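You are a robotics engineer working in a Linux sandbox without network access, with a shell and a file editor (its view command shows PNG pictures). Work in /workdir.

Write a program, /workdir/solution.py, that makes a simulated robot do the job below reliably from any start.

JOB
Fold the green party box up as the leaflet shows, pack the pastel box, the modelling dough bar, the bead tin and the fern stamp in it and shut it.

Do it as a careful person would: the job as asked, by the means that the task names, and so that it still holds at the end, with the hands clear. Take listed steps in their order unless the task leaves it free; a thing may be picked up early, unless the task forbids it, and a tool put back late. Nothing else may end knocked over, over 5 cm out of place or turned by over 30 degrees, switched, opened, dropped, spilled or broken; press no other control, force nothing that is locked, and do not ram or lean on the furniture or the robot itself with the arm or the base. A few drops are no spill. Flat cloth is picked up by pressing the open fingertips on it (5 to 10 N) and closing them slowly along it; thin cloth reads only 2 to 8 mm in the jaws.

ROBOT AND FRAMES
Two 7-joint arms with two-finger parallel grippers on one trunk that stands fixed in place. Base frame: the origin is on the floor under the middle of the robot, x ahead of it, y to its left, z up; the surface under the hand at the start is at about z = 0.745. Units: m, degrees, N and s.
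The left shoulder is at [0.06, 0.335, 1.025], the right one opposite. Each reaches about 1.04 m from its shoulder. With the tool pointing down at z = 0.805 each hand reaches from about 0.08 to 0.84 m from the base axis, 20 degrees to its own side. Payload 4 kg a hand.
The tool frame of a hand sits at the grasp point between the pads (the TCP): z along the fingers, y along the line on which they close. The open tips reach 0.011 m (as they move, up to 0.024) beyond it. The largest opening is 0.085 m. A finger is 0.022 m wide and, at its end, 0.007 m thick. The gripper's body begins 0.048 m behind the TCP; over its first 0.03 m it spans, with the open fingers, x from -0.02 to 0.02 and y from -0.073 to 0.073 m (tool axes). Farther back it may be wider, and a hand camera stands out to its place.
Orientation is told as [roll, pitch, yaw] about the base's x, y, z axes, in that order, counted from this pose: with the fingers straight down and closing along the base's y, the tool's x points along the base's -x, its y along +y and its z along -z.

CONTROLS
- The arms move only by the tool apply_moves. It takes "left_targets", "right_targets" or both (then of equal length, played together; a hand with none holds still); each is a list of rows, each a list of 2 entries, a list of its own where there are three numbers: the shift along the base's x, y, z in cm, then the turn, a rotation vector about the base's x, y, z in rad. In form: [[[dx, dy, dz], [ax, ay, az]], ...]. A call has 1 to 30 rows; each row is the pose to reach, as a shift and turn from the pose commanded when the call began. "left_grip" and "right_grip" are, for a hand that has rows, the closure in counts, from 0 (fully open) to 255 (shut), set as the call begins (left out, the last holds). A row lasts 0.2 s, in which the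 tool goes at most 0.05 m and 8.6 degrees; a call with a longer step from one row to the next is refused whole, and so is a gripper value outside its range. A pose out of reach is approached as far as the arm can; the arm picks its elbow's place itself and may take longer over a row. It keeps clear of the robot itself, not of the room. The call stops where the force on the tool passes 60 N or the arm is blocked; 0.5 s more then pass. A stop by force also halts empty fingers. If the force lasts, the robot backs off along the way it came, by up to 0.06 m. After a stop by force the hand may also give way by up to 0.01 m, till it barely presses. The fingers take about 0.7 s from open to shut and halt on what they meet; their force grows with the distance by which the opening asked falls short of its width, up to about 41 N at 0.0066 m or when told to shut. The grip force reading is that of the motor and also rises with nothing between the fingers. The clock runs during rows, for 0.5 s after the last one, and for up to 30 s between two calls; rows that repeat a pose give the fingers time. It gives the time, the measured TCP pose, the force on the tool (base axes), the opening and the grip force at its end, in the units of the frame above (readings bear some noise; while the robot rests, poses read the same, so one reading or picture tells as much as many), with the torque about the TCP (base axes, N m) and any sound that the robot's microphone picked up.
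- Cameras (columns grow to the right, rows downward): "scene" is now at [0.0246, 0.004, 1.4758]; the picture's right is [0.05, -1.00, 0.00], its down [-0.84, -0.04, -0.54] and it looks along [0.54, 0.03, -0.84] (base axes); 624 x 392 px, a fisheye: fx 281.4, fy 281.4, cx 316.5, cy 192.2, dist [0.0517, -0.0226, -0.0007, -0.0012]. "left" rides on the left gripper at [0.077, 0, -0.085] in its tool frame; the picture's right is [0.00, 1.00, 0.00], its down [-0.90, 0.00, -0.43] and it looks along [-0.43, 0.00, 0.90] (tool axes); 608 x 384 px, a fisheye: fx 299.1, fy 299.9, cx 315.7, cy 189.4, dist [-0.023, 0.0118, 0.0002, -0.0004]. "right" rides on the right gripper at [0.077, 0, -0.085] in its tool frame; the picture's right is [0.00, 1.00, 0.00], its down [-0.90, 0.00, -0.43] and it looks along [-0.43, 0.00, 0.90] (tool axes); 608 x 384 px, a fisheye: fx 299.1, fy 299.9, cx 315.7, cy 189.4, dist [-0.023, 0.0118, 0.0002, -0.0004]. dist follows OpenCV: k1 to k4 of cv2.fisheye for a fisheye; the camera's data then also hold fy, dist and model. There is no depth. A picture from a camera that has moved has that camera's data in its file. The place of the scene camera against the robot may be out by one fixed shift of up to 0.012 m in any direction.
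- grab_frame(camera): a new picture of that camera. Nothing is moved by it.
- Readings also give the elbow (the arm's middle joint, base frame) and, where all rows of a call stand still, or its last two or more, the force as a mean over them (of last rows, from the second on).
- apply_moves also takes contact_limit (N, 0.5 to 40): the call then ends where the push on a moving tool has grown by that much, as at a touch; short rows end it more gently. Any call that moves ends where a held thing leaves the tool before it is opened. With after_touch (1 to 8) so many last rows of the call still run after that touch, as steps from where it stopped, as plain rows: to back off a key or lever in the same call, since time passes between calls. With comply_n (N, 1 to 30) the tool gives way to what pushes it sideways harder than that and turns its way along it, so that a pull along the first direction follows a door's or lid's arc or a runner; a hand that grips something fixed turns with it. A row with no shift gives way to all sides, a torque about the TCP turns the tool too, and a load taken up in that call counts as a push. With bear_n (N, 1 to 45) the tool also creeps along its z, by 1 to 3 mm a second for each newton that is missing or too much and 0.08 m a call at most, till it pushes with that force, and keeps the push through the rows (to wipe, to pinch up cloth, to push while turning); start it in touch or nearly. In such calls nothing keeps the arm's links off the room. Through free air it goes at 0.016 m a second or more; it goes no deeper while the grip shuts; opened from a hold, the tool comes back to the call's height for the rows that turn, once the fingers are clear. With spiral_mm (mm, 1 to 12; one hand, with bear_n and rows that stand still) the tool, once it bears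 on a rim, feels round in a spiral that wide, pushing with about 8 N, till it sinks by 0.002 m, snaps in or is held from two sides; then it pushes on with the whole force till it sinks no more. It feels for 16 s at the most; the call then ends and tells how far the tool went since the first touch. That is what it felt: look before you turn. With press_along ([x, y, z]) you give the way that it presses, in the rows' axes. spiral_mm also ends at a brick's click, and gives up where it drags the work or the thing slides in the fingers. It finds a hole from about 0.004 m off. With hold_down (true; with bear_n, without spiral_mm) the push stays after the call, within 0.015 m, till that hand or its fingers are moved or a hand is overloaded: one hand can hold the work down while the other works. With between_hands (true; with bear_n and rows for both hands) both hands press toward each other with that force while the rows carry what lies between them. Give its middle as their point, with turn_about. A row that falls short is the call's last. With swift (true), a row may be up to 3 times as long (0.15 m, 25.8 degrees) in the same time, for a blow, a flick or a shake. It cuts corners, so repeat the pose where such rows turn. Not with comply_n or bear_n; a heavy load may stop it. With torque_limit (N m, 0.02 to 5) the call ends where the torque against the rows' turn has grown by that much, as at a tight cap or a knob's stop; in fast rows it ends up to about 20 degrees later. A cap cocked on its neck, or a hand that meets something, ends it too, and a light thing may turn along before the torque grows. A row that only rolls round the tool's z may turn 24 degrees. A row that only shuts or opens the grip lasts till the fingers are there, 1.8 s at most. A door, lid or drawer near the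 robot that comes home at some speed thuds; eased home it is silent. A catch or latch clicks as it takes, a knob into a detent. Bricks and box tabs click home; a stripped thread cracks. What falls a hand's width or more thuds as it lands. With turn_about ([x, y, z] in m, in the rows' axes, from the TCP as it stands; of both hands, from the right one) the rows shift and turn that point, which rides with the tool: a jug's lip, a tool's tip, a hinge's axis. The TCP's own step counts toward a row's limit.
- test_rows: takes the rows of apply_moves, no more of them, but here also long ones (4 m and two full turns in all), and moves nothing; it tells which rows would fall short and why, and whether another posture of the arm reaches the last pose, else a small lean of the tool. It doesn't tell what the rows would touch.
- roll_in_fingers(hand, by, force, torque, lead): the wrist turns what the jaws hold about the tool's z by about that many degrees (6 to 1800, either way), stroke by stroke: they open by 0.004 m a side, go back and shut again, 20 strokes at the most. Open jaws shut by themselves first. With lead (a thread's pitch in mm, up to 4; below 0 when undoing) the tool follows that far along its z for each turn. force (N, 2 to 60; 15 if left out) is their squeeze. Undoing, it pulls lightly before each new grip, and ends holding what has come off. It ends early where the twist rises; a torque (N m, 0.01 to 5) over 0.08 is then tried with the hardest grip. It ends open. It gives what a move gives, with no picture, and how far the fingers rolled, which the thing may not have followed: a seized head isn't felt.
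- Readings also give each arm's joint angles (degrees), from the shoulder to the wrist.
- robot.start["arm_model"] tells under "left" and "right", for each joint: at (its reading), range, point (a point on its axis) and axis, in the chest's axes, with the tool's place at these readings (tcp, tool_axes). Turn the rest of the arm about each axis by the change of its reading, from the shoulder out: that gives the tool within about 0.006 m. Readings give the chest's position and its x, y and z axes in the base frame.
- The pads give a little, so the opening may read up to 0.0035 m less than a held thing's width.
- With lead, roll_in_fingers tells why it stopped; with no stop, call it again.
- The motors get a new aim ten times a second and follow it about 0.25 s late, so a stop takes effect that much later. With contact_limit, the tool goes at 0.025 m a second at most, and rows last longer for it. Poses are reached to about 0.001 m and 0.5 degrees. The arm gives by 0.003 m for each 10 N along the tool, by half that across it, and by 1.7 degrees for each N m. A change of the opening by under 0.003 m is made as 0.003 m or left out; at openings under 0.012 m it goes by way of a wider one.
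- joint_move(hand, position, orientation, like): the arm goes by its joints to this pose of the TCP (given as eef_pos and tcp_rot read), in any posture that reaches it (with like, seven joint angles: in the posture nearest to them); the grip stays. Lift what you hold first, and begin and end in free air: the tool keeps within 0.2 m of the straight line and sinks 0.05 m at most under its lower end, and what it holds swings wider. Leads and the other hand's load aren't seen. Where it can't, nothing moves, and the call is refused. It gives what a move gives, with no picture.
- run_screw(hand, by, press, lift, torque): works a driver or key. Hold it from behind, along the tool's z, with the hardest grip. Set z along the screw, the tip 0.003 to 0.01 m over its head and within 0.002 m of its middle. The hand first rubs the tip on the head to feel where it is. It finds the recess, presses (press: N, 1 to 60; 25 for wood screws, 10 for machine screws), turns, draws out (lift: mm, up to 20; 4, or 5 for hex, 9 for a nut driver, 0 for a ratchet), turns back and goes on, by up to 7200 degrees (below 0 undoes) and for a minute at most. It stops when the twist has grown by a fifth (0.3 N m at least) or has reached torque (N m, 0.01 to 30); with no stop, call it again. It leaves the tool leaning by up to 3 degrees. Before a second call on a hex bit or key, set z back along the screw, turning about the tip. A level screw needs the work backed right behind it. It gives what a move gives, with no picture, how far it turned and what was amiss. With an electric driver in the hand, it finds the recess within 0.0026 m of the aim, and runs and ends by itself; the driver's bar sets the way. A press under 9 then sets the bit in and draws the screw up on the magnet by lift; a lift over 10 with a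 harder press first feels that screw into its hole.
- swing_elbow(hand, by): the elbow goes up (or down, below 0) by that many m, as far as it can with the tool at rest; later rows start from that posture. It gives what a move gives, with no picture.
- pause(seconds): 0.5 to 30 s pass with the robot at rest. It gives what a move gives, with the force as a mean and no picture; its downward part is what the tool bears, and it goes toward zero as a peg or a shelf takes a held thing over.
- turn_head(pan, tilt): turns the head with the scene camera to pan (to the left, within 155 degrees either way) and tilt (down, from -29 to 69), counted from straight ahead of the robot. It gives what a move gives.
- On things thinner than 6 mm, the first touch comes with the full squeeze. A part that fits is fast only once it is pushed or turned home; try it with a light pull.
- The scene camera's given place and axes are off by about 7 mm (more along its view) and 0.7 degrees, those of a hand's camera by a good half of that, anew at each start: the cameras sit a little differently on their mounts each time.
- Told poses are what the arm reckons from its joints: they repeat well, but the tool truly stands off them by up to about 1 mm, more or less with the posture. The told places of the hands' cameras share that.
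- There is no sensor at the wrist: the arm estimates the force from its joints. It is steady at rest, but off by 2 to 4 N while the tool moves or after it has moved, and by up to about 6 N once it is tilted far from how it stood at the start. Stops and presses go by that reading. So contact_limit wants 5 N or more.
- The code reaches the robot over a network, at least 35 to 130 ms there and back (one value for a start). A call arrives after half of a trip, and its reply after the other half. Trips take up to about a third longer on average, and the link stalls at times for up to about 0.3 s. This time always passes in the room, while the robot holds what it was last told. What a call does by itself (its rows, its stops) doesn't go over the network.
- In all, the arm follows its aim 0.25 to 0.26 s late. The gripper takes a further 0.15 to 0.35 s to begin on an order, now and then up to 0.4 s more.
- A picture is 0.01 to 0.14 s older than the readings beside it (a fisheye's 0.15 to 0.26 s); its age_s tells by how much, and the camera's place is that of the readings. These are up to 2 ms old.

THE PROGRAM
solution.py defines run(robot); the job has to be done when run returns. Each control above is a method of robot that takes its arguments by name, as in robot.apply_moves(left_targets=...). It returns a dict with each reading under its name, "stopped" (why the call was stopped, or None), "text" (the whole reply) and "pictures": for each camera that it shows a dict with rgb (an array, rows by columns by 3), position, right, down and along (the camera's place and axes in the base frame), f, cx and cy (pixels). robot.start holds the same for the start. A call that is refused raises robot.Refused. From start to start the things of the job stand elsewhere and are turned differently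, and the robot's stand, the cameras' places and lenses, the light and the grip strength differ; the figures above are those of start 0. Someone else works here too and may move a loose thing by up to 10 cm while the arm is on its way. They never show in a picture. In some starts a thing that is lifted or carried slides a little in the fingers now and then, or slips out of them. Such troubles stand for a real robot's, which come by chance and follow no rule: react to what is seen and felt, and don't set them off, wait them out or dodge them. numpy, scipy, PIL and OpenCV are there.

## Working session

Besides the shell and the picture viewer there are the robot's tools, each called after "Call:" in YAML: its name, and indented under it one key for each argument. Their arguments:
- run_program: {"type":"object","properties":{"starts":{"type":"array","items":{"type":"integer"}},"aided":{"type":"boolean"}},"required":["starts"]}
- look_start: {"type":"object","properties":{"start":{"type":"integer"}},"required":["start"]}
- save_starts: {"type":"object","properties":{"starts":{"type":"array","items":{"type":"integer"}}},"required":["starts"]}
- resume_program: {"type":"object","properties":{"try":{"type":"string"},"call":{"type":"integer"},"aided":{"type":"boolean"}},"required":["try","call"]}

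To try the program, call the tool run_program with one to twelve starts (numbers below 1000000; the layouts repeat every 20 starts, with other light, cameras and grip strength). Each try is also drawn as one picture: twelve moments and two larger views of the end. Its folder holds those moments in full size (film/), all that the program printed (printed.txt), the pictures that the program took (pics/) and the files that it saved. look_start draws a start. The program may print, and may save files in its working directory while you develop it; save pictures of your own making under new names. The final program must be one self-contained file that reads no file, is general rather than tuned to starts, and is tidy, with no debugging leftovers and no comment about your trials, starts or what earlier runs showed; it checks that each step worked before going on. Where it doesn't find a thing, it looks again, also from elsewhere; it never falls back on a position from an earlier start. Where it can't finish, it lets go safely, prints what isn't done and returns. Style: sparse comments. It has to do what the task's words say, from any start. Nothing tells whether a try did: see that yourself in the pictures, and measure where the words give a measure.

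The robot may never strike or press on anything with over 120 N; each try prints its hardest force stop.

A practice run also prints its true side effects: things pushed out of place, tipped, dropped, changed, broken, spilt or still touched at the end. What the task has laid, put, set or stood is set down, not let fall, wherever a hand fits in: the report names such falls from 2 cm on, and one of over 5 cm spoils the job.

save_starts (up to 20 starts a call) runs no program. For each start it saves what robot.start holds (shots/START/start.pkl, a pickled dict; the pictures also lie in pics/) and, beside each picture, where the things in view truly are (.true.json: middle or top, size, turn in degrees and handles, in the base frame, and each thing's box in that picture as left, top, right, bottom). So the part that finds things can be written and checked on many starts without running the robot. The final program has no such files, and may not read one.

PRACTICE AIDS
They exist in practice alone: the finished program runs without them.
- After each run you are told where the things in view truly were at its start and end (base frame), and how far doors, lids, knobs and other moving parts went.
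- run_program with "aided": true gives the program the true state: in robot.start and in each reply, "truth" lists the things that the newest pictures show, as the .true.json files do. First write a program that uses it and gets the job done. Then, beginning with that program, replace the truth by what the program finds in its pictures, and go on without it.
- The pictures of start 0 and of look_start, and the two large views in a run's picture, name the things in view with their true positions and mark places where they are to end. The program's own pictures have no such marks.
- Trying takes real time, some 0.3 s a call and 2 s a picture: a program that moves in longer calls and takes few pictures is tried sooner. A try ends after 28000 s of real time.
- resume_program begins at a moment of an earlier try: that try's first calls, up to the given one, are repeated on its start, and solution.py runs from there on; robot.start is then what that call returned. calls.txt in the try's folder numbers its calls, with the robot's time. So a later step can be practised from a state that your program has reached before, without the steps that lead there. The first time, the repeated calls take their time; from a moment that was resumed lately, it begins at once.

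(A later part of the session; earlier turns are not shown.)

```bash
cd /workdir; cat dev/p5_base.py dev/p6_fold.py dev/p9_run.py dev/shim.py
```

```text
FACE = (-11, 0, 24)  # the tip of the shut fingers' side that is turned away from the camera
FINGERTIPS = np.array([(i * x, j * y, z) for x, y, z in ((11, 6.5, 0), (8, 13, -7), (11, 6.5, -34), (8, 13, -34))
                       for i in (-1, 1) for j in (-1, 1)])


def touching(point, normal, turn, corners=FINGERTIPS):
    """Where the fingertips go so that they just touch the plane through `point` from the side of `normal`."""
    return np.array(point, float) - np.array(normal) * (corners @ turn.T @ normal).min()


def facing(hand, lean, lean_v=0):
    """The hand leaning out to its own side, with the camera toward the box."""
    return tool(180 if hand == 'right' else 0, SIDE[hand] * lean, lean_v)


class Bench:
    """Keeps track of the box, and holds and shifts it."""

    def __init__(self, robot):
        self.robot, self.arms, self.state = robot, Arms(robot), new_state()
        self.edge = self.room = None

    @property
    def box(self):
        return Frame(self.state['x'], self.state['y'], self.state['yaw'])

    def place(self):
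        return np.array([self.state[key] for key in POSE])

    def look(self, *cameras):
        self.arms.wait(0.5)
        return [View(camera, self.robot.grab_frame(camera=camera)['pictures'][camera]) for camera in cameras]

    def locate(self, *hands):
        """Refits the box's pose and creases to fresh pictures, searching the table if it has been moved."""
        views = self.look('scene', *hands)
        free = {**POSE, **{name: 4 if self.state[name] else 0.01 for name in PANELS if name != 'base'}}
        state, share, _ = fit(views, self.state, free)
        if share < 0.7:
            found = search(views[0], self.state, self.state['yaw'] + np.arange(-60, 61, 4))[1]
            again = fit(views, fit(views[:1], {**self.state, **found}, POSE)[0], free)
            if again[1] > share:
                state, share, _ = again
        if share < 0.4:
            raise Trouble('the box does not look as it should')
        self.state = {key: 0.0 if key in free and not self.state[key] else value for key, value in state.items()}
        return views

    def viewpoint(self, hand, point, turn):
        self.arms.jump(hand, within_reach(hand, self.box.pose(point, turn)))
        return self.look(hand)

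    def find_blank(self):
        for hand in SIDE:
            self.arms.park(hand)
        for pan, tilt in ((6, 58), (20, 52), (-10, 52)):
            self.robot.turn_head(pan=pan, tilt=tilt)
            scene = self.look('scene')
            match, found = search(scene[0], self.state, range(-180, 180, 4))
            if match > 0.6:
                self.state = fit(scene, {**self.state, **found}, POSE)[0]
                return scene
        raise Trouble('the box was not found')

    def calibrate(self, hand, stations):
        """Works out how the hand's camera and the scene camera sit, from views of the flat blank."""
        for _ in range(3):
            scene = self.look('scene')
            views = [view for point, turn in stations for view in self.viewpoint(hand, point, turn)]
            state = fit(views, self.state, POSE, (25, 15, 10, 6))[0]
            state, share, _ = fit(views, state, {**POSE, **mounting(hand)})
            shift = scene[0].axes @ [state['x'] - self.state['x'], state['y'] - self.state['y'], 0]
            state.update({('scene', 3 + i): state['scene', 3 + i] + shift[i] for i in range(3)})
            state, scene_share, _ = fit(scene, state, mounting('scene'))
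            self.arms.park(hand)
            if min(share, scene_share) > 0.85:
                self.state = state
                return
            self.find_blank()
        raise Trouble('the cameras do not agree on where the box lies')

    def calibrate_left(self):
        x, y, _ = self.box.world((0, 55, 0))
        local, yaw = self.box.local, self.state['yaw']
        self.calibrate('left', [(local((x + 60 * cos(a), y + 60 * sin(a), z)), tool(a - yaw))
                                for a, z in ((90, 270), (0, 200), (-100, 240))])

    def calibrate_right(self):
        self.calibrate('right', [((110, 50, 190), tool(0, 5)), ((40, -10, 160), tool(FRONT, 15)),
                                 ((60, 40, 220), tool(180, 22))])

    def aside(self, hand, turn, swivel=40, height=150):
        """Takes the hand to its own side of the box, and turns it there."""
        arms, point = self.arms, (SIDE[hand] * 205, -40, height)
        arms.move(hand, self.box.pose(point, self.box.axes.T @ arms.aim[hand][1]))
        arms.swing(hand, self.box.pose(point, turn), swivel)
        arms.set_elbow(hand, swivel)

    def press(self, hand, point, turn, load, width=85, high=100):
        """Bears on the box with the fingertips till it pushes back with `load` (box frame)."""
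        arms, box, part = self.arms, self.box, (0, 0, tip_length(width))
        point, load = np.array(point, float), np.array(load, float)
        arms.move(hand, box.pose((*point[:2], high), turn, part), box.pose(point + [0, 0, 14], turn, part), width=width)
        free = arms.force(hand)
        for i in range(5):
            arms.go(hand, box.pose(point, turn, part), step=4)
            missing = load - (arms.force(hand) - free) @ box.axes
            if missing[2] < 4 and np.linalg.norm(missing[:2]) < 3:
                return
            point -= missing / [2.2, 2.2, 3.2] * (1 if i else np.array([0, 0, 0.6]))
        if missing[2] > load[2] / 2:
            raise Trouble(f'the {hand} hand found nothing to bear on')

    def carry_along(self, way):
        """Drags the box through these places with the left hand."""
        point, turn = self.arms.aim['left']
        point, turn = self.box.local(point), self.box.axes.T @ turn
        self.arms.go('left', *(Frame(*place).pose(point, turn, (0, 0, 0)) for place in way), step=12)
        self.state.update(zip(POSE, way[-1]))

    def better_place(self, stage, scene):
        """A place for the box that suits the stage, or None if it is as good where it is."""
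        self.edge, self.room = survey_table(scene, self.state)
        goal = stage.best_place(self.edge, self.room)
        now, best = stage.cost(np.array([self.place(), goal]), self.edge, self.room)
        goal[2] = self.state['yaw'] + wrap(goal[2] - self.state['yaw'])
        return goal if now > 1.15 * best + 50 else None

    def lay_blank_ready(self):
        for _ in range(4):
            goal = self.better_place(FOLDING, self.locate()[0])
            if goal is None:
                return
            grasps = [('left', (k * 128, 0, 0), tool(0)) for k in (-1, 1)]
            (_, way), (_, point, turn) = min(
                ((plan_slide(self.place(), goal, BLANK, grasp, self.edge, self.room), grasp) for grasp in grasps),
                key=lambda plan: plan[0][0])
            self.arms.jump('left', within_reach('left', self.box.pose(np.add(point, (0, 0, 150)), turn)))
            self.locate('left')
            self.press('left', point, turn, (0, 0, 28), high=60)
            self.carry_along(way)
            self.arms.let_up('left', 40)
            self.arms.park('left')


PRISING = (0, 2, 4, 7, 10, 14, 18, 22)


class Folding(Bench):
    """Turns the blank into the open tray."""

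    def pad(self, camera, hinge, out, lean=6):
        """Poses (distance from the hinge, height) for the pad of the half-open hand that faces the hinge."""
        hinge, out, box = np.array(hinge, float), np.array(out, float), self.box
        turn = tool(camera, *(out * lean))
        part = (0, np.sign(turn[:2, 1] @ out) * 21, tip_length(42))
        return lambda r, z: box.pose((*(hinge + out * r), z), turn, part)

    def bite(self, hand, pad, length, push):
        """Pushes a pad on the cut edge of a flat panel. Returns poses by angle that lift it by friction."""
        arms, origin = self.arms, pad(0, 0)[0]
        out = pad(1, 0)[0] - origin
        arms.move(hand, pad(length + 7, 50), pad(length + 7, 10), width=42)
        arms.go(hand, pad(length + 7, -1), step=4)
        floor, free = (arms.pose(hand)[0] - origin)[2], arms.force(hand)
        arms.go(hand, pad(length + 7, floor - 1.2))
        r = length - push / 1.8 - 1
        for _ in range(3):
            arms.go(hand, pad(r, floor - 1.2), step=2.5)
            depth, missing = length - r, push - (arms.force(hand) - free) @ out
            if missing < 1.5:
                break
            r -= min(missing / 1.6, 5)
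        edge = (arms.pose(hand)[0] - origin) @ out
        depth += edge - length
        return lambda t: pad((edge - depth) * cos(t), floor - 0.5 + (edge - depth / 2) * sin(t))

    def crease_back(self):
        """Breaks the back wall's crease first, as the lid's would give way before it."""
        arms, turn = self.arms, tool(BACK, 0, 12)
        arms.jump('left', self.box.pose((-30, 90, 170), turn))
        arms.jump('right', self.box.pose((30, -125, 130), tool(180)))
        for push in (10, 14, 18):
            self.locate()
            self.press('left', (-30, 90, 0), turn, (0, 3, 35))
            self.locate('right')
            pad = self.pad(180, (30, 61.5), (0, -1))
            arc = self.bite('right', pad, 181, push)
            arms.go('right', *map(arc, (0, 1, 2, 3.5, 5, 7, 9, 12, 15, 18, 22, *range(26, 67, 5))), step=16)
            arms.wait(2)
            arms.go('right', *map(arc, range(60, 14, -5)), pad(195, 45), pad(200, 130), step=20)
            arms.let_up('left', 60)
            self.press('left', (-15, 14, 0), tool(BACK, 0, 8), (0, 6, 42), high=70)
            self.state['back'] = np.mean(scan(self.look('scene', 'left'), self.state, 'back', range(0, 41, 2)))
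            if self.state['back'] > 10:
                return
            self.state['back'] = 0
            arms.let_up('left', 110)
        raise Trouble('the back wall could not be creased')

    def raise_front(self):
        arms, hand = self.arms, 'right'
        for push in (19, 22, 25):
            self.locate(hand)
            pad = self.pad(180, (25, -61.5), (0, -1), lean=8)
            arc = self.bite(hand, pad, 58, push)
            arms.go(hand, *map(arc, (*PRISING, 27, 32, 38, 44, 50, 56)), step=12)
            arms.go(hand, *map(arc, (48, 40, 32)), pad(68, 25), pad(75, 70), step=12)
            self.state['front'] = np.mean(scan(self.look('scene', hand), self.state, 'front', range(0, 51, 2)))
            if self.state['front'] > 12:
                break
        else:
            raise Trouble('the front wall could not be lifted')
        self.locate(hand)
        box, turn = self.box, tool(FRONT, 15, -20)
        at = lambda v, z: box.pose((72, v, z), turn, FACE)
        arc = lambda t, r: at(-61.5 - r * cos(t) - HALF * sin(t), r * sin(t) + HALF)
        arms.move(hand, at(-135, 70), width=0)
        arms.move(hand, at(-127, 9), step=20)
        arms.move(hand, at(-114, 9), at(-108, 13), at(-101, 22), *(arc(t, 46) for t in (50, 60, 75, 90)),
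                  *(arc(t, 47) for t in (100, 112, 123, 135)), step=6)
        # Folded card springs back, so each crease is bent well past square and held there.
        arms.go(hand, *(arc(t, 49) for t in (140, 145, 151, 156)), step=4)
        arms.wait(12)
        arms.move(hand, *(arc(t, 46) for t in (140, 120, 105, 90, 75)), at(-100, 50), at(-110, 130), step=10)
        self.state.update({'front': 91, 'left front ear': -20, 'right front ear': -20})

    def hold_side_panel(self, hand):
        k = SIDE[hand]
        turn = tool(90 - k * 60, k * 10)
        self.aside(hand, turn)
        self.press(hand, (k * 190, 0, 0), turn, (0, 0, 38), high=130)

    def raise_back(self):
        arms, hand, length = self.arms, 'left', 230.3
        self.hold_side_panel('right')
        arms.let_up(hand, 130)
        self.locate('right')
        box, start = self.box, self.state['back']
        at = lambda v, z, lean=0, part=FACE: within_reach(hand, box.pose((55, v, z), tool(BACK, 0, lean), part), 722)
        arc = lambda t, r, lean: at(61.5 + r * cos(t) + HALF * sin(t), r * sin(t) + HALF, lean)
        edge = lambda t: at(61.5 + (length - np.interp(t - start, [5, 20], [3, 1])) * cos(t), length * sin(t),
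                            max(0, t - 45) * 0.7, (-11, 0, 24 - min(length * sin(t), 25)))
        behind, z = 67.5 + length * cos(start - 6), length * sin(start)
        arms.move(hand, at(120, 170), at(behind, z + 45), at(behind, max(1, z - 35)), width=0)
        arms.move(hand, *map(edge, np.linspace(start - 3, 88, 18)), arc(88, 200, 30), arc(88, 72, 30), step=18)
        arms.move(hand, *(arc(t, 72, max(10, 118 - t)) for t in range(93, 136, 7)),
                  *(arc(t, 72, np.clip(118 - t, 10, 30)) for t in (120, 105, 90, 76)), arc(72, 48, 30), step=9)
        arms.move(hand, *(arc(t, 48, np.clip(118 - t, 5, 30)) for t in range(81, 136, 9)), step=7)
        arms.go(hand, *(arc(t, 50, 5) for t in (140, 145, 151, 156)), step=4)
        arms.wait(12)
        arms.move(hand, *(arc(t, 48, max(5, 120 - t)) for t in range(145, 84, -10)), at(125, 110, 20), step=12)
        arms.move(hand, box.pose((-60, 150, 130), tool(BACK, 0, 10)), box.pose((-205, 130, 150), tool(BACK)))
        self.state.update({'back': 90, 'lid': 1, 'left back ear': -25, 'right back ear': -25})

    def fold_ear(self, hand, end, furthest):
        """Sweeps an ear inward with the shut fingers; `end` is 1 at the back and -1 at the front."""
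        k, box = SIDE[hand], self.box

        def at(t, r=48, up=0):
            if end > 0:
                camera, lean_u, lean_v = (np.interp(t, [-40, 0, 55, 90, 120, 165], values) for values in (
                    [15, 15, 10, 10, 10, 10], [36, 36, 36, 30, 20, 12], [0, 0, -5, -11, -17, -26]))
            else:
                camera, lean_u = 10, np.interp(t, [-40, 60], [0, 8])
                lean_v = np.interp(t, [-40, 0, 60, 130, 165], [2, -3, -6, -6, -1])
            turn, normal = tool(FRONT - k * camera, k * lean_u, lean_v), np.array([k * sin(t), end * cos(t), 0])
            point = np.array([k * (95 + r * cos(t)), end * (61.5 - r * sin(t)), 14.5 - 1.5 * end + up])
            return box.pose(touching(point + normal * HALF, normal, turn), turn)

        way = [(0, 105, 90), (0, 105, 3), (-22, 95), (-38, 62), (-38,)] if end > 0 else [(-45, 50, 90), (-45, 50)]
        self.arms.move(hand, *(at(*stop) for stop in way), width=0, step=30)
        self.arms.move(hand, *map(at, range(-30, 131, 10)), step=10)
        self.arms.go(hand, *map(at, np.linspace(140, furthest, 4)), step=6)
        self.arms.move(hand, *map(at, np.linspace(furthest, 75, 7)), at(68, 62, 5), at(68, 75, 80), step=15)
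        self.state[f"{hand} {'back' if end > 0 else 'front'} ear"] = 85

    def fold_ears(self, hand):
        self.aside(hand, tool(FRONT - SIDE[hand] * 15, SIDE[hand] * 15))
        self.locate(hand)
        self.fold_ear(hand, 1, 166)
        self.fold_ear(hand, -1, 162)

    def square_walls(self):
        """Folding the ears spreads the front and back walls a little; this pushes them upright again."""
        arms, hand, box = self.arms, 'right', self.box
        front = lambda v, z: box.pose((70, v, z), tool(FRONT, 5))
        back = lambda u, v: box.pose((u, v, 135), tool(FRONT - 20, 33))
        arms.move(hand, front(-102, 100), front(-102, 42), step=30)
        arms.move(hand, front(-72.5, 42), step=5)
        arms.move(hand, front(-95, 45), front(-95, 100), back(170, 0), back(170, 125), back(125, 125), step=30)
        arms.move(hand, back(125, 70), step=10)
        arms.move(hand, back(125, 100), back(175, 100), back(190, 0), step=30)

    def hold_base(self, hand):
        k = SIDE[hand]
        turn = tool(FRONT, k * 10, -10)
        self.aside(hand, turn)
        self.press(hand, (k * 38, 0, 0), turn, (0, 0, 30), width=0)

    def roll_side(self, hand):
        """Raises a side wall and rolls its top and inner wall over the ears, down into the slots."""
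        arms, k = self.arms, SIDE[hand]
        self.aside(hand, tool(FRONT, k * 6))
        arms.move(hand, self.box.pose((k * 200, 0, 120), tool(FRONT, k * 6)), width=42)
        for push in (10, 13, 16):
            self.locate(hand)
            pad = self.pad(FRONT, (k * 161, 0), (k, 0))
            arc = self.bite(hand, pad, 60, push)
            arms.go(hand, *map(arc, (*PRISING, 27, 32, 38, 45, 52)), step=12)
            arms.go(hand, *map(arc, (46, 40, 34, 28)), pad(68, 27), pad(68, 6), step=15)
            if np.mean(scan(self.look(hand), self.state, hand + ' inner', range(0, 51, 2))) > 10:
                break
            arms.move(hand, pad(68, 120))
        else:
            raise Trouble(f'the {hand} side could not be lifted')
        radius = lambda t: np.interp(t, [3, 24], [117, 112])
        arc = lambda t: pad(radius(t) * cos(t) + HALF * sin(t) - 62.7, radius(t) * sin(t))
        arms.go(hand, *map(arc, range(3, 86, 4)), step=12)
        arms.go(hand, *map(arc, range(78, 40, -6)), step=15)
        box = self.box

        def finger(u, z, lean, width, which):
            turn = tool(FRONT, k * lean)
            return box.pose((k * u, 0, z), turn, (0, np.sign(turn[0, 1]) * k * which * width / 2, tip_length(width)))

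        inner = lambda u, z, lean=35: finger(u, z, lean, 25, -1)
        arms.move(hand, finger(190, 125, 6, 42, 1), inner(215, 120, 10), step=20)
        arms.move(hand, inner(222, 110, 20), inner(222, 60, 25), width=25, step=20)
        arms.go(hand, inner(200, 60, 30), inner(170, 78), inner(140, 88), inner(117, 85), inner(102, 82), step=8)
        for u, z in ((92, 79), (84, 73), (80, 65), (79, 58)):
            arms.go(hand, inner(u, z), step=8)
        for z, width, lean in ((40, 25, 30), (35, 30, 20), (27, 34, 10), (20, 34, 3), (20, 26, 1), (20, 19, 0),
                               (20, 13, 0)):
            arms.go(hand, finger(100.3, z, lean, width, 1), width=width, step=4)
        arms.grip(hand, 0)
        arms.grip(hand, 30)
        arms.move(hand, arms.raised(hand, 70), step=15)
        self.state.update({f'{hand} {part}': 90 for part in ('wall', 'top', 'inner', 'front ear', 'back ear')})

        top = lambda z: box.pose((k * 94, 0, z), tool(FRONT))
        arms.move(hand, top(85), width=0)
        arms.move(hand, top(67))
        free = arms.force(hand)[2]
        for z in range(60, 46, -2):
            arms.go(hand, top(z), step=3)
            if arms.force(hand)[2] - free > 17:
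                break
        arms.let_up(hand, 20)

    def fold_tray(self):
        self.crease_back()
        self.raise_front()
        self.raise_back()
        self.fold_ears('left')
        self.hold_side_panel('left')
        self.arms.let_up('right', 110)
        self.fold_ears('right')
        self.square_walls()
        for hand in SIDE:
            self.hold_base(OTHER[hand])
            if hand == 'left':
                self.arms.let_up(hand, 110)
            self.roll_side(hand)
            self.arms.let_up(OTHER[hand], 90)
            self.aside(OTHER[hand], tool(FRONT))


class Job(Folding):
    def work(self):
        self.find_blank()
        self.calibrate_left()
        self.lay_blank_ready()
        self.calibrate_right()
        self.fold_tray()


def run(robot):
    Job(robot).work()


import inspect, builtins, pickle, traceback
np.set_printoptions(precision=1, suppress=True, linewidth=220)
_LOG=open('log.txt','w')
def log(*a): _LOG.write(' '.join(str(x) for x in a)+'\n'); _LOG.flush()
_SHORT={'front wall':'F','back wall':'B','lid':'L','tuck flap':'T'}
for s_,c_ in(('left','l'),('right','r')):
    for n_,k_ in(('front ear','fe'),('back ear','be'),('outer wall','o'),('wall top','t'),('inner wall','i'),('lid wing','w')): _SHORT[s_+' '+n_]=c_+k_
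class _Rob:
    def __init__(s,r): s._r=r; s.start=r.start; s.Refused=r.Refused; s.n=0; s.T=r.start.get('truth',[]); s.A={}; s.shown={}; s.tp=None
    def __getattr__(s,k):
        f=getattr(s._r,k)
        def g(**kw):
            r=f(**kw); s.n+=1
            if r.get('truth'): s.T=r['truth']; s.digest()
            return r
        return g
    def digest(s):
        s.A.update({_SHORT[t['name'][16:]]:t['now'] for t in s.T if 'now' in t and t['name'][16:] in _SHORT})
        b=[t for t in s.T if t['name']=='green party box']
        if b:
            t=b[0]; yaw=t['yaw']; ax=[np.degrees(np.arctan2(p['axis'][1],p['axis'][0])) for p in s.T if p['name'].endswith(('front wall','back wall','outer wall'))]
            yaw+=np.mean([(a-yaw+45)%90-45 for a in ax]+[0]); s.tp=(t['centre'][0]*1000,t['centre'][1]*1000,yaw,t['tilt'])
    def changes(s):
        d={k:round(v) for k,v in s.A.items() if abs(v-s.shown.get(k,0))>2}; s.shown.update({k:s.A[k] for k in d})
        return ' '.join(f'{k}={v}' for k,v in sorted(d.items()))
_R=None; _J=None
def _where():
    return '>'.join(f.function for f in inspect.stack()[2:][::-1] if f.function not in('run','_run','work','<module>','main','move','go','_go','attempt','<lambda>','swing','let_up','raised','fold_tray','calibrate_left','calibrate_right') and f.filename==_where.__code__.co_filename)
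def _off():
    if _R.tp is None or _J is None or not hasattr(_J,'box'): return ''
    d=_J.box.local([*_R.tp[:2],0]); return f'd({d[0]:.0f},{d[1]:.0f},{wrap(_R.tp[2]-_J.box.yaw):.1f})'+(f' TILT{_R.tp[3]}' if _R.tp[3] else '')
def _swivel(a,h):
    p,R=a.pose(h); k=-SIDE[h]; sh=np.array([60,335*k,280]); d=p-309.5*R[:,2]-sh; n=np.linalg.norm(d); d/=n
    out=np.cross([0,0,k],d); out/=np.linalg.norm(out); up=np.cross(d,out)*k; e=np.array(a.reply[h+'_elbow'])*1000-[0,0,TABLE]-sh
    return np.degrees(np.arctan2(e@out,e@up)),n
_go0=Arms.go; _POSES=[]
def _go(s,h,*way,**kw):
    ok=_go0(s,h,*way,**kw); p,R=s.pose(h); F=_J.box if _J is not None and hasattr(_J,'box') else WORLD; w=s.width(h)
    ex=[l[:150] for l in s.reply['text'].split('\n') if l and not l.startswith(('left','right','chest','head','clock'))]
    q=s.reply[h+'_joint angles']; sw,n=_swivel(s,h); t=F.local(p+R[:,2]*tip_length(w)); f=s.force(h)@F.axes
    warn=abs(q[6])>165 or q[3]>140 or n>722 or abs(q[5])>110 or abs(q[5])<15 or not ok
    _POSES.append((_where(),h,[(F.local(a),F.axes.T@b) for a,b in way],kw.get('width')))
    log(_R.n,_where(),h[0].upper(),'(%.0f %.0f %.0f) F(%.0f %.0f %.0f) w%.0f'%(*t,*f,w),_off(),_R.changes(),('sw%.0f n%.0f q%s'%(sw,n,[round(x) for x in q])) if warn or sw<0 else '','' if ok else '!!FAIL',*ex)
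    return ok
Arms.go=_go
_run=run
def run(robot):
    global _R
    _R=_Rob(robot); _R.digest()
    try: (DEV if 'DEV' in globals() else _run)(_R)
    except Exception: log(traceback.format_exc()[-600:]); builtins.print("FAILED",traceback.format_exc()[-150:])
    finally: pickle.dump(_POSES,open('poses.pkl','wb'))
_init0=Bench.__init__
def _init(s,r):
    global _J
    _init0(s,r); _J=s
Bench.__init__=_init
_fit0=fit; _last=[None]
def fit(views,state,free,*a):
    r=_fit0(views,state,free,*a); _last[0]=r
    if any(isinstance(k,tuple) for k in free): log('  cal',[v.camera for v in views],'%.2f'%r[1],np.array([r[0][k] for k in free]),_R.tp)
    return r
_loc0=Bench.locate
def _locate(s,*h):
    try: return _loc0(s,*h)
    finally:
        r=_last[0]; _STATES[_R.n]=dict(s.state); pickle.dump(_STATES,open('states.pkl','wb'))
        log(_R.n,'LOCATE',*h,'%.2f'%r[1],s.place(),_off(),'sd',np.array([r[2][k] for k in POSE]),' '.join(f"{''.join(w[0] for w in k.split()) if ' ' in k else k}={s.state[k]:.0f}" for k in PANELS if s.state[k]),'|',_R.changes())
_STATES={}
Bench.locate=_locate
_scan0=scan
def scan(v,st,name,ang):
    r=_scan0(v,st,name,ang); log('  scan',name,r,_R.changes()); return r
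_bp0=Bench.better_place
def _bp(s,stage,scene):
    g=_bp0(s,stage,scene); p=s.place() if g is None else g
    log('  plan',s.place(),'->',g,'edge',s.edge,'margins',np.array([room_at(s.room,spread_out(stage.free,p)).min(),spread_out(stage.supported,p)[...,0].min()-s.edge,reach_margin(stage.reaches,p)])); return g
Bench.better_place=_bp
```

```bash
cd /workdir; cat dev/steps.py; cat dev/lab2.py
```

```text
S=(-11,0,24)
def tipz(w): return float(np.interp(w,[0,20,42,64,85],[24,23.8,22,17.8,11]))
def counts(w): return int(round(255*(1-w/85)))
def padpose(b,cam,out,w,lean):
    out=np.array(out,float); R=tool(cam,*(out*lean)); off=(0,np.sign(R[:2,1]@out)*w/2,tipz(w))
    return lambda q:b.F.pose(q,R,off),off
def grab_edge(b,h,pad,L,push,grip=None):
    """pad(r,z) -> pose; returns the arc that keeps the push"""
    F=b.F; at=pad; o=at(0,0)[0]; out=(at(1000,0)[0]-o)
    now=lambda:((b.pose(h)[0]-o)@out*1000,(b.pose(h)[0]-o)[2]*1000)
    b.go(h,[at(L+8,50),at(L+8,10)],grip=grip); b.go(h,at(L+8,-1),step=4); z0=now()[1]; f0=np.array(b.last[h+'_force'])@out
    r=L-push/1.8-1
    for k in range(3):
        b.go(h,[at(r,z0-1.2)] if k else [at(L+8,z0-1.2),at(r,z0-1.2)],step=2.5); f=np.array(b.last[h+'_force'])@out-f0; L1,z=now(); print('push r %.1f edge %.1f z %.1f z0 %.1f f %.1f'%(r,L1,z,z0,f))
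        if f>push-1.5: break
        r-=(push-f)/1.6
    bite=L1-r
    return lambda t,fade=1:at((L1-bite*fade)*cos(t),z0-.5+(L1-bite*fade/2)*sin(t))
def padat(b,cam,hinge,out,w=42,lean=6,side=0):
    hinge,out=np.array(hinge,float),np.array(out,float)
    R=tool(cam,*(out*lean+np.array([out[1],-out[0]])*side)); off=(0,np.sign(R[:2,1]@out)*w/2,tipz(w))
    return lambda r,z:b.F.pose((*(hinge+out*r),z),R,off)
START=(0,2,4,7,10,14,18,22)
def break_back(b):
    F=b.locate(); h='right'; R=tool(BACK,0,12)
    b.place('left',F.pose((-30,90,150),R))
    b.place(h,F.pose((30,-125,120),tool(180)),grip=128)
    hold(b,'left',(-30,90),R,35,brace=(0,3)); b.look(); F=b.locate()
    at=padat(b,180,(30,61.5),(0,-1)); arc=grab_edge(b,h,at,181,10,counts(42))
    b.go(h,[arc(t) for t in (0,1,2,3.5,5,7,9,12,15,18,22,26,30,35,40,45,50,55,60,65)],step=16); b.show(65,h); b.wait(2)
    b.go(h,[arc(t) for t in range(60,14,-5)]+[at(195,45),at(200,140)],step=20); b.show('down',h)
    b.up('left',30,step=5); b.up('left',130); b.look(); F=b.locate(); b.show('broken')
def front(b,top=156,w=12):
    F=b.F; h='right'
    hold(b,'left',(-15,14),tool(BACK,0,8),42,high=150,brace=(0,6)); b.look(); F=b.locate(); b.show()
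    at=padat(b,180,(25,-61.5),(0,-1),lean=8); arc=grab_edge(b,h,at,58,19,counts(42))
    b.go(h,[arc(t) for t in START+(27,32,38,44,50,56)],step=12); b.show(56,h)
    b.go(h,[arc(t) for t in range(48,25,-8)]+[at(68,25),at(75,70)],step=12); b.look(); F=b.locate(); b.show('broken',h)
    R=tool(FRONT,15,-20); u=72
    arc=lambda t,r:F.pose((u,-61.5-r*cos(t)-1.5*sin(t),r*sin(t)+1.5),R,S)
    b.go(h,[F.pose((u,-135,70),R,S)],grip=255); b.go(h,[F.pose((u,-127,9),R,S)],step=20); b.show('off',h)
    b.go(h,[F.pose((u,-114,9),R,S),F.pose((u,-108,13),R,S),F.pose((u,-101,22),R,S),arc(50,46),arc(60,46),arc(75,46),arc(90,46)],step=6); b.show(90,h)
    b.go(h,[arc(t,47) for t in np.linspace(100,135,4)],step=7); b.show(135,h)
    b.go(h,[arc(t,49) for t in np.linspace(140,top,4)],step=4); b.show(top,h); b.say(h)
    for k in range(3): b.wait(w/3); b.show('held',h)
    b.go(h,[arc(t,46) for t in (140,120,105,90,75)]+[F.pose((u,-100,50),R,S),F.pose((u,-110,130),R,S)],step=10); b.show('free',h)
def raise_back(b,top=156,w=12,u=55):
    F=b.F; R=tool(BACK); L=230.5; h='left'
    b.go('right',[F.pose((150,-90,130),tool(200)),F.pose((188,-40,120),tool(120)),F.pose((188,0,110),tool(30))],grip=0)
    hold(b,'right',(190,0),tool(30,10,0),38)
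    b.up(h,30,step=5); b.go(h,[F.pose((0,14,200),tool(BACK)),F.pose((u,290,180),tool(BACK))],grip=255)
    b.look(); F=b.locate(); b.show(); t0=b.A['B']
    def arc(t,r,lean=0): return F.pose((u,61.5+r*cos(t)+1.5*sin(t),r*sin(t)+1.5),tool(BACK,0,lean),S)
    def edge(t,over,lean=0): return F.pose((u,61.5+(L-np.interp(t-t0,[5,20],[3,1]))*cos(t),L*sin(t)),tool(BACK,0,lean),(-11,0,24-over))
    b.go(h,[F.pose((u,61.5+L*cos(t0-6)+6,L*sin(t0)+30),R,S),F.pose((u,61.5+L*cos(t0-6)+6,max(1,L*sin(t0)-35)),R,S)])
    b.go(h,[edge(t,min(L*sin(t),25),max(0,t-45)*0.7) for t in np.linspace(t0-3,88,18)],step=18); b.show(88,h)
    b.go(h,[arc(88,200,30),arc(88,72,30)],step=20); b.show('slid',h)
    b.go(h,[arc(t,72,max(10,30-(t-88))) for t in np.linspace(93,135,7)],step=9); b.show(135,h)
    b.go(h,[arc(t,72,min(30,max(10,118-t))) for t in(120,105,90,76)]+[arc(72,48,30)],step=9); b.show('again',h)
    b.go(h,[arc(t,48,min(30,max(5,118-t))) for t in np.linspace(80,135,7)],step=7); b.show(135,h)
    b.go(h,[arc(t,50,5) for t in np.linspace(140,top,4)],step=4); b.show(top,h)
    for k in range(3): b.wait(w/3); b.show('held',h)
    b.go(h,[arc(t,48,max(5,120-t)) for t in range(145,84,-10)]+[F.pose((u,125,150),tool(BACK,0,15),S),F.pose((u,160,250),R,S)],step=12); b.look(); b.show('free')
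TIP=np.array([(x,y,z) for x0,y0,z in((11,6.5,24),(8,13,17),(11,6.5,-10),(8,13,-10)) for x in(x0,-x0) for y in(y0,-y0)],float)
def touch(q,n,R):
    """tool offset so that the shut fingertips touch the plane through q with normal n"""
    gap=-((TIP-[0,0,24])@R.T@n).min(); return np.array(q,float)+np.array(n)*gap
def earpose(k,e,th,r=48,up=0):
    d=np.array([k*cos(th),-e*sin(th),0]); n=np.array([k*sin(th),e*cos(th),0])
    if e>0: c,lu,lv=[np.interp(th,[-40,0,55,90,120,165],x) for x in([15,15,10,10,10,10],[36,36,36,30,20,12],[0,0,-5,-11,-17,-26])]
    else: c,lu,lv=10,np.interp(th,[-40,60],[0,8]),np.interp(th,[-40,0,60,130,165],[2,-3,-6,-6,-1])
    R=tool(-90-k*c,k*lu,lv)
    return touch(np.array([95*k,61.5*e,14.5-1.5*e+up])+d*r+n*1.5,n,R),R
def ear(b,h,e,top=150,w=0):
    k=-SIDE[h]; F=b.F; P=lambda *a:F.pose(*earpose(k,e,*a))
    if e>0: b.go(h,[P(0,105,90),P(0,105,3),P(-22,95),P(-38,62),P(-38)],grip=255,step=30)
    else: b.go(h,[P(-45,50,90),P(-45,50)],grip=255,step=30)
    t=-30
    for mid in (30,90,130):
        b.go(h,[P(x) for x in range(t,mid+1,10)],step=10); b.show(mid,h); t=mid+10
    b.go(h,[P(x) for x in np.linspace(t,top,4)],step=6); b.show(top,h); b.say(h)
    if w: b.wait(w); b.show('held',h)
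    b.go(h,[P(x) for x in np.linspace(top,75,7)]+[P(68,62,5),P(68,75,80)],step=15); b.show('free',h)
def nudge(b,h):
    k=-SIDE[h]; F=b.F; R=tool(FRONT,k*5)
    b.go(h,[F.pose((k*70,-102,100),R),F.pose((k*70,-102,42),R)],step=30); b.go(h,F.pose((k*70,-72.5,42),R),step=5); b.show('nudge',h)
    b.go(h,[F.pose((k*70,-95,45),R),F.pose((k*70,-95,100),R)],step=30); R=tool(-90-k*20,k*33,0)
    b.go(h,[F.pose((k*170,0,135),R),F.pose((k*170,125,135),R),F.pose((k*125,125,135),R)],step=30)
    b.go(h,F.pose((k*125,70,135),R),step=10); b.show('nudge',h)
    b.go(h,[F.pose((k*125,100,135),R),F.pose((k*175,100,135),R),F.pose((k*190,0,135),R)],step=30); b.show('free',h)
def side(b,h):
    k=-SIDE[h]; F=b.F
    def fing(u,z,w,lean,y):
        R=tool(FRONT,k*lean); return F.pose((k*u,0,z),R,(0,np.sign(R[0,1])*k*y,tipz(w)))
    b.go(h,F.pose((k*200,0,120),tool(FRONT,k*6)),grip=128); b.look(h); F=b.locate()
    at=padat(b,FRONT,(k*161,0),(k,0)); arc=grab_edge(b,h,at,60,10)
    b.go(h,[arc(t) for t in START+(27,32,38,45,52)],step=12); b.show(52,h)
    b.go(h,[arc(t) for t in range(46,26,-6)]+[at(68,27),at(68,6)],step=15); b.show('rest',h)
    rad=lambda t:np.interp(t,[3,24],[117,112])
    arc=lambda t:at(rad(t)*cos(t)+1.5*sin(t)-62.7,rad(t)*sin(t))
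    b.go(h,[arc(t) for t in range(3,86,4)],step=12); b.show(84,h)
    b.go(h,[arc(t) for t in range(78,40,-6)],step=15); b.show('down',h)
    w=25; inn=lambda u,z,lean=35:fing(u,z,w,lean,-w/2)
    b.go(h,[fing(190,125,42,6,21),inn(215,120,10)],step=20); b.go(h,[inn(222,110,20),inn(222,60,25)],grip=counts(w),step=20); b.show('under',h); b.say(h)
    for way in([(200,60,30),(170,78),(140,88)],[(117,85),(102,82),(92,79)],[(84,73)],[(80,65)],[(79,58)]):
        b.go(h,[inn(*x) for x in way],step=8); b.show(way[-1],h)
    b.say(h)
    outer=lambda u,z,w,lean:fing(u,z,w,lean,w/2)
    for z,w,lean in((40,25,30),(35,30,20),(27,34,10),(20,34,3),(20,26,1),(20,19,0),(20,13,0)):
        b.go(h,outer(100.3,z,w,lean),grip=counts(w),step=4); b.show('z%d w%d'%(z,w),h)
    b.go(h,[b.cmd[h]]*2,grip=255); b.show('shut',h); b.say(h)
    b.go(h,[b.cmd[h]]*2,grip=counts(30)); b.show('open',h)
    b.up(h,70,step=15); b.show('up',h); b.look(h); b.show()
def seat(b,h):
    k=-SIDE[h]; F=b.F; R=tool(FRONT)
    b.go(h,[F.pose((k*94,0,85),R),F.pose((k*94,0,66),R)],grip=255); b.show('over',h)
    for z in (60,57,54,51,48):
        b.go(h,F.pose((k*94,0,z),R),step=3); b.show(z,h)
        if b.last[h+'_force'][2]>28: break
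    print(b.last['text'])
    b.up(h,25,step=6); b.show('up',h)
def lift(b,h,dz=120): b.up(h,25,step=6); b.up(h,dz-25)
def release(b,h,dz=60):
    p,R=b.pose(h); b.cmd[h]=(b.cmd[h][0],b.cmd[h][1]); b.up(h,25,step=6); b.cmd[h]=b.pose(h); b.up(h,dz)
def holdwall(b,h,force=27):
    k=-SIDE[h]; F=b.F; w=70; O=(0,0,tipz(w)); R=tool(0 if k>0 else 180,k*28); at=(k*99,-8)
    b.go(h,[F.pose((*at,110),R,O),F.pose((*at,68),R,O)],grip=counts(w)); f0=np.array(b.last[h+'_force'])@F.R
    q=np.array([*at,59.]); want=np.array([k*6,0,force])
    for i in range(5):
        b.go(h,F.pose(q,R,O),step=4); f=np.array(b.last[h+'_force'])@F.R-f0; b.say(h,'hold %s'%q,O)
        if f[2]>force-4 and np.linalg.norm((f-want)[:2])<3: break
        q-=(want-f)/[2.2,2.2,3.2]*[1,i>0,1 if i else .6]
def facing(h,lean,lv=0): return tool(180 if h=='right' else 0,-SIDE[h]*lean,lv)
def pinch_front(b,h):
    k=-SIDE[h]; F=b.F; R=facing(h,22); P=lambda z:F.pose((k*35+k*(z-36)*.4,-62.3,z),R)
    b.go(h,[P(110),P(36)],grip=counts(24),step=25); b.go(h,[P(36)]*2,grip=255); b.go(h,F.pose((k*35,-62.3,27),R),step=3); b.say(h,'pinch')
def unpinch_front(b,h):
    k=-SIDE[h]; F=b.F; R=facing(h,22); P=lambda z:F.pose((k*35+k*(z-36)*.4,-62.3,z),R)
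    b.go(h,P(36),step=3); b.go(h,[P(36)]*2,grip=counts(24)); b.go(h,P(130),step=25)
def wingpose(h,th,w=60):
    k=-SIDE[h]; R=facing(h,55); s=np.interp(th,[60,120],[37,36]); t=np.interp(th,[50,110],[46,59])
    n=np.array([k*sin(th),cos(th),0]); q=np.array([k*(87.3+s*cos(th)),63-s*sin(th),60.5+t])+n*1.5
    y=-np.sign(R[1,1]); pts=np.array([(x,y*yy,z) for x0,yy,z in((11,0,0),(11,6.5,0),(8,13,-7)) for x in(x0,-x0)])
    return q-n*(pts@R.T@n).min(),R,(0,y*w/2,tipz(w))
def wing(b,h,wait=2):
    k=-SIDE[h]; F=b.F; P=lambda *a:F.pose(*wingpose(h,*a)); q,R,off=wingpose(h,-12)
    b.go(h,[F.pose(q+[k*60,-60,40],R,off),F.pose(q+[k*55,0,30],R,off),P(-12)],grip=counts(60),step=30); b.look(); t=0
    for mid in (30,60,90,120):
        b.go(h,[P(x) for x in range(t,mid+1,10)],step=10); b.show(mid,h); t=mid+10
    end=F.pose((k*53,61.5,120),R); b.go(h,end,step=8); b.show('in',h)
    b.go(h,[end]*2,grip=counts(30)); b.show('30',h); b.go(h,[end]*2,grip=255); b.show('shut',h); b.say(h)
    if wait: b.wait(wait); unwing(b,h)
def unwing(b,h):
    k=-SIDE[h]; F=b.F; R=facing(h,55)
    b.go(h,[b.cmd[h]]*2,grip=counts(64)); b.show('open',h); b.go(h,[F.pose((k*110,61.5,120),R),F.pose((k*160,50,150),R)],step=12); b.show('free',h)
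def lidpt(phi,th,s,t=120,out=0):
    a=phi-th
    return np.array([62.5-t*cos(phi)-s*cos(a)+out*sin(a),60.5+t*sin(phi)+s*sin(a)+out*cos(a)])
def flappose(th,u=-10,s=42):
    R=facing('right',35,np.interp(th,[0,50],[8,0])); a=90-th; n=np.array([0,sin(a),cos(a)])
    return touch((u,*lidpt(90.5,th,s,out=1.5)),n,R),R
def flap(b,h='right',top=110):
    F=b.F; P=lambda *a:F.pose(*flappose(*a)); q,R=flappose(-12)
    b.go(h,[F.pose((60,-20,270),R),F.pose(q+[30,0,45],R),P(-12)],grip=255,step=30); b.look(); t=0
    for mid in (30,60,90,top):
        b.go(h,[P(x) for x in np.linspace(t,mid,3)],step=10); b.show(mid,h); t=mid+10
    b.say(h); b.go(h,[P(x) for x in np.linspace(top,45,6)],step=15); b.up(h,30); b.show('free',h)
def cradle(u,phi,th,s=34,w=45,side=15):
    c=lidpt(phi,th,s,out=1.5); n=np.array([sin(phi),cos(phi)]); depth=1.5-(c-lidpt(phi,0,0))@n
    side=np.interp(phi,[25,70],[10,25])
    e=np.degrees(np.arcsin(np.clip((depth+1)/w,-1,1))); lean=max(0,e-phi)
    R=rot([1,0,0],lean)@tool(180,side)
    return (u,*c),R,(-11,np.sign(R[1,1])*-w/2,tipz(w)),lean
def shut(b,h='right',u=10):
    F=b.F; P=lambda *a,**k:F.pose(*cradle(u,*a,side=0,**k)[:3])
    b.look(); t0=b.A.get('T',45); ph=90
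    p,R=P(ph,t0); b.go(h,[(p+[0,0,.04],R),(p+[0,0,.005],R)],grip=counts(45),step=20)
    for way in([(ph,t0+6),(80,t0+12),(70,t0+16)],[(60,t0+18),(50,65)],[(42,75),(36,90)],[(32,102),(29,112)],[(24,113)],[(20,112)]):
        b.go(h,[P(*x) for x in way],step=8); b.show(way[-1],h)
    b.say(h); q,R,off,lean=cradle(u,20,112,side=0); tip=np.array(q)+R@np.array([0,-2*off[1],0]); r=np.hypot(tip[1]-62.5,tip[2]-60.5); print('r',r,'lean',lean)
    Q=lambda ph,r,w=62,lean=lean:F.pose((u,*lidpt(ph,0,0,r,1.5)),rot([1,0,0],lean)@tool(180,10),(-11,-np.sign(off[1])*w/2,tipz(w)))
    b.go(h,[Q(19,r)]*2,grip=counts(62)); b.show('open',h)
    for ph in (14,8,3,0,-2,-4): b.go(h,Q(ph,r+4,62,min(lean,15)),step=4); b.show(ph,h)
    b.go(h,Q(15,r+4,62,15),step=5); b.show('up',h); b.up(h,100); b.wait(5); b.look(); b.show('free')
import numpy as np, json, pickle, time
from scipy.spatial.transform import Rotation as Rot
np.set_printoptions(precision=1, suppress=True, linewidth=200)
DOWN = np.diag([-1.0, 1.0, -1.0])
TABLE=0.745
def rpy(r,p,y): return Rot.from_euler('xyz',[r,p,y],degrees=True).as_matrix()@DOWN
def rot(axis,deg): return Rot.from_rotvec(np.array(axis,float)/np.linalg.norm(axis)*np.radians(deg)).as_matrix()
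def sin(d): return np.sin(np.radians(d))
def cos(d): return np.cos(np.radians(d))
def tool(cam,lu=0,lv=0):
    """camera azimuth from +u, wrist leaning by lu toward +u and lv toward +v (deg)"""
    return Rot.from_rotvec(np.radians([-lv,lu,0])).as_matrix()@rot([0,0,1],cam+180)@DOWN
LOG=open('log.txt','w')
def print(*a):
    LOG.write(' '.join(str(x) for x in a)+'\n'); LOG.flush()
SHORT={'front wall':'F','back wall':'B','lid':'L','tuck flap':'T'}
for s_,c_ in(('left','l'),('right','r')):
    for n_,k_ in(('front ear','fe'),('back ear','be'),('outer wall','o'),('wall top','t'),('inner wall','i'),('lid wing','w')): SHORT[s_+' '+n_]=c_+k_
class Frame:
    def __init__(s,x,y,yaw):
        s.R=rot([0,0,1],yaw); s.o=np.array([x,y,TABLE]); s.yaw=yaw
    def p(s,q): return s.o+s.R@np.array(q,float)/1000
    def inv(s,p): return (np.array(p)-s.o)@s.R*1000
    def pose(s,q,R,off=(0,0,24)):
        R=s.R@R; return s.p(q)-R@np.array(off,float)/1000,R
SIDE={'left':1,'right':-1}
def shoulder(h): return np.array([0.06,0.335*SIDE[h],1.025])
def posture(h,pose,swivel=40):
    p,R=pose; k=SIDE[h]; a,b=0.4208,0.3144
    d=p-0.3095*R[:,2]-shoulder(h); n=np.linalg.norm(d); d/=n; n=min(n,a+b-1e-4)
    out=np.cross([0,0,k],d); out/=np.linalg.norm(out); up=np.cross(d,out)*k
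    side=up*cos(swivel)+out*sin(swivel)
    c=(a*a+n*n-b*b)/(2*a*n); z=d*c+side*np.sqrt(1-c*c); y=np.cross(side,d)
    U=np.column_stack([np.cross(y,z),y,z]); q4=np.degrees(np.arccos((n*n-a*a-b*b)/(2*a*b)))
    q1,q2,q3=Rot.from_matrix(U).as_euler('ZYZ',degrees=True)
    q5,q6,q7=Rot.from_matrix((U@rot([0,1,0],q4)).T@R@np.diag([-1,-1,1])).as_euler('ZYZ',degrees=True)
    return [float(v) for v in(-k*q1,q2,k*q3,q4,k*q5,q6,k*q7)], shoulder(h)+a*z
class Bot:
    def swivel(s,h):
        p,R=s.pose(h); k=SIDE[h]; d=p-0.3095*R[:,2]-shoulder(h); d/=np.linalg.norm(d)
        out=np.cross([0,0,k],d); out/=np.linalg.norm(out); up=np.cross(d,out)*k; e=np.array(s.last[h+'_elbow'])-shoulder(h)
        return np.degrees(np.arctan2(e@out,e@up))
    def place(s,h,pose,grip=None,swivel=40):
        return s.jump(h,pose,grip,like=posture(h,pose,swivel)[0])
    def __init__(s, robot):
        s.r=robot; s.last=robot.start; s.T=robot.start.get('truth',[]); s.F=None; s.A={}
        s.cmd={h:s.pose(h) for h in('left','right')}
    def pose(s,h): return np.array(s.last[h+'_eef_pos']), rpy(*s.last[h+'_tcp_rot'])
    def take(s,r):
        s.last=r; s.T=r.get('truth',s.T); return r
    def dense(s,h,way,step):
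        out=[]; p0,Ra=s.cmd[h]
        for p,R in way:
            rv=Rot.from_matrix(R@Ra.T).as_rotvec()
            n=int(max(1,np.ceil(np.linalg.norm(p-p0)/step*1000),np.ceil(np.degrees(np.linalg.norm(rv))/8)))
            out+=[(p0+(p-p0)*k/n,Rot.from_rotvec(rv*k/n).as_matrix()@Ra) for k in range(1,n+1)]
            p0,Ra=p,R
        return out
    def move(s,left=None,right=None,step=40,lg=None,rg=None,**kw):
        ways={h:w for h,w in(('left',left),('right',right)) if w}
        if len(ways)==2 and len(left)==len(right):
            pts={h:[] for h in ways}; keep=dict(s.cmd)
            for k in range(len(left)):
                d={h:s.dense(h,[ways[h][k]],step) for h in ways}; n=max(map(len,d.values()))
                for h in ways:
                    (p0,Ra),(p,R)=s.cmd[h],ways[h][k]; rv=Rot.from_matrix(R@Ra.T).as_rotvec()
                    pts[h]+=[(p0+(p-p0)*j/n,Rot.from_rotvec(rv*j/n).as_matrix()@Ra) for j in range(1,n+1)]; s.cmd[h]=ways[h][k]
            s.cmd=keep
        else: pts={h:s.dense(h,w,step) for h,w in ways.items()}
        n=max(map(len,pts.values()))
        for h in pts: pts[h]+=[pts[h][-1]]*(n-len(pts[h]))
        i=0
        while i<n:
            a={}
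            for h in pts:
                p0,Ra=s.cmd[h]
                a[h+'_targets']=[[list((p-p0)*100),list(Rot.from_matrix(R@Ra.T).as_rotvec())] for p,R in pts[h][i:i+20]]
                g=lg if h=='left' else rg
                if g is not None: a[h+'_grip']=int(g)
            s.take(s.r.apply_moves(**a,**kw))
            if s.last['stopped'] and 'left the tool' in s.last['stopped']:
                for h in pts: s.cmd[h]=s.pose(h)
                k=i+int(s.last['stopped'].split('row ')[1].split()[0].strip(':'))-1
                print('  (left the tool)')
                return s.move(**{h:pts[h][k:] for h in pts},step=step,**kw)
            bad=False
            for h in pts:
                goal=pts[h][i:i+20][-1]; p,R=s.pose(h)
                e=np.linalg.norm(p-goal[0])*1000; ang=np.degrees(Rot.from_matrix(R@goal[1].T).magnitude())
                f=np.linalg.norm(s.last[h+'_force'])
                off=s.last['stopped'] or e>5+f*0.9 or ang>3+f*0.1
                s.cmd[h]=(p,R) if off or 'bear_n' in kw else goal
                if off: s.say(h,f'  !!{e:.1f}mm {ang:.1f}deg'); bad=True
            if bad: break
            i+=20
        return s.last
    def go(s,h,way,grip=None,**kw):
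        if isinstance(way,tuple): way=[way]
        return s.move(**{h:way,h[0]+'g':grip},**kw)
    def up(s,h,dz,**kw): return s.go(h,(s.cmd[h][0]+[0,0,dz/1000],s.cmd[h][1]),**kw)
    def jump(s,h,pose,grip=None,**kw):
        p,R=pose; e=Rot.from_matrix(R@DOWN).as_euler('xyz',degrees=True)
        s.take(s.r.joint_move(hand=h,position=[float(x) for x in p],orientation=[float(x) for x in e],**kw))
        s.cmd[h]=s.pose(h)
        return s.go(h,pose,grip=grip)
    def wait(s,t):
        while t>0: s.take(s.r.pause(seconds=min(30,t))); t-=30
    def extra(s):
        return [l.replace('the force on the tool changed by as much as was asked; the commanded pose now lies on the row\'s line, as far along as the tool got','touch') for l in s.last['text'].split('\n') if l and not l.startswith(('left','right','chest','head','clock'))]
    def say(s,h,tag='',off=(0,0,24)):
        L=s.last; p,R=s.pose(h); F=s.F
        print(tag,h[0],F.inv(p+R@np.array(off)/1000),'F',np.array(L[h+'_force'])@F.R,'w',round(L[h+'_width']*1000,1),'q',*[round(q) for q in L[h+'_joint angles']],'sw',round(s.swivel(h)),*s.extra())
    def look(s,cam='scene'):
        s.T=s.r.grab_frame(camera=cam)['truth']
    def angles(s):
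        d={SHORT[t['name'][16:]]:t['now'] for t in s.T if 'now' in t}; s.A.update(d); return d
    def box(s): return [t for t in s.T if t['name']=='green party box'][0]
    def locate(s):
        t=s.box(); o=np.array(t['centre'][:2]); yaw=t['yaw']
        ax=[np.degrees(np.arctan2(p['axis'][1],p['axis'][0])) for p in s.T if p['name'].endswith(('front wall','back wall','outer wall'))]
        if ax: yaw+=np.mean([(a-yaw+45)%90-45 for a in ax]+[0])
        s.F=Frame(*o,yaw); return s.F
    def show(s,tag='',h=None):
        t=s.box(); d=s.F.inv(t['centre']); x=''
        if h:
            p,R=s.pose(h); x=f"{s.F.inv(p+R[:,2]*0.024)} F{np.array(s.last[h+'_force'])@s.F.R}"
        print(tag,x,f"| d({d[0]:.0f},{d[1]:.0f},{d[2]:.0f},{t['yaw']-s.F.yaw:.0f}) tilt{t['tilt']}",' '.join(f'{k}={v:.0f}' for k,v in sorted(s.angles().items()) if abs(v)>1.5),*s.extra())
FRONT,BACK=-90,90

def hold(b,h,at,R,force=30,high=100,brace=(0,0),w=85):
    O=(0,0,tipz(w)); F=b.F
    b.go(h,[F.pose((*at,high),R,O),F.pose((*at,20),R,O)],grip=counts(w)); f0=np.array(b.last[h+'_force'])@F.R
    q=np.array([*at,0.]); want=np.array([*brace,force])
    for k in range(5):
        b.go(h,F.pose(q,R,O),step=4); f=np.array(b.last[h+'_force'])@F.R-f0; b.say(h,'hold %s'%q,O)
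        if f[2]>force-4 and np.linalg.norm((f-want)[:2])<3: break
        q-=(want-f)/[2.2,2.2,3.2]*[k>0,k>0,1 if k else .6]
```

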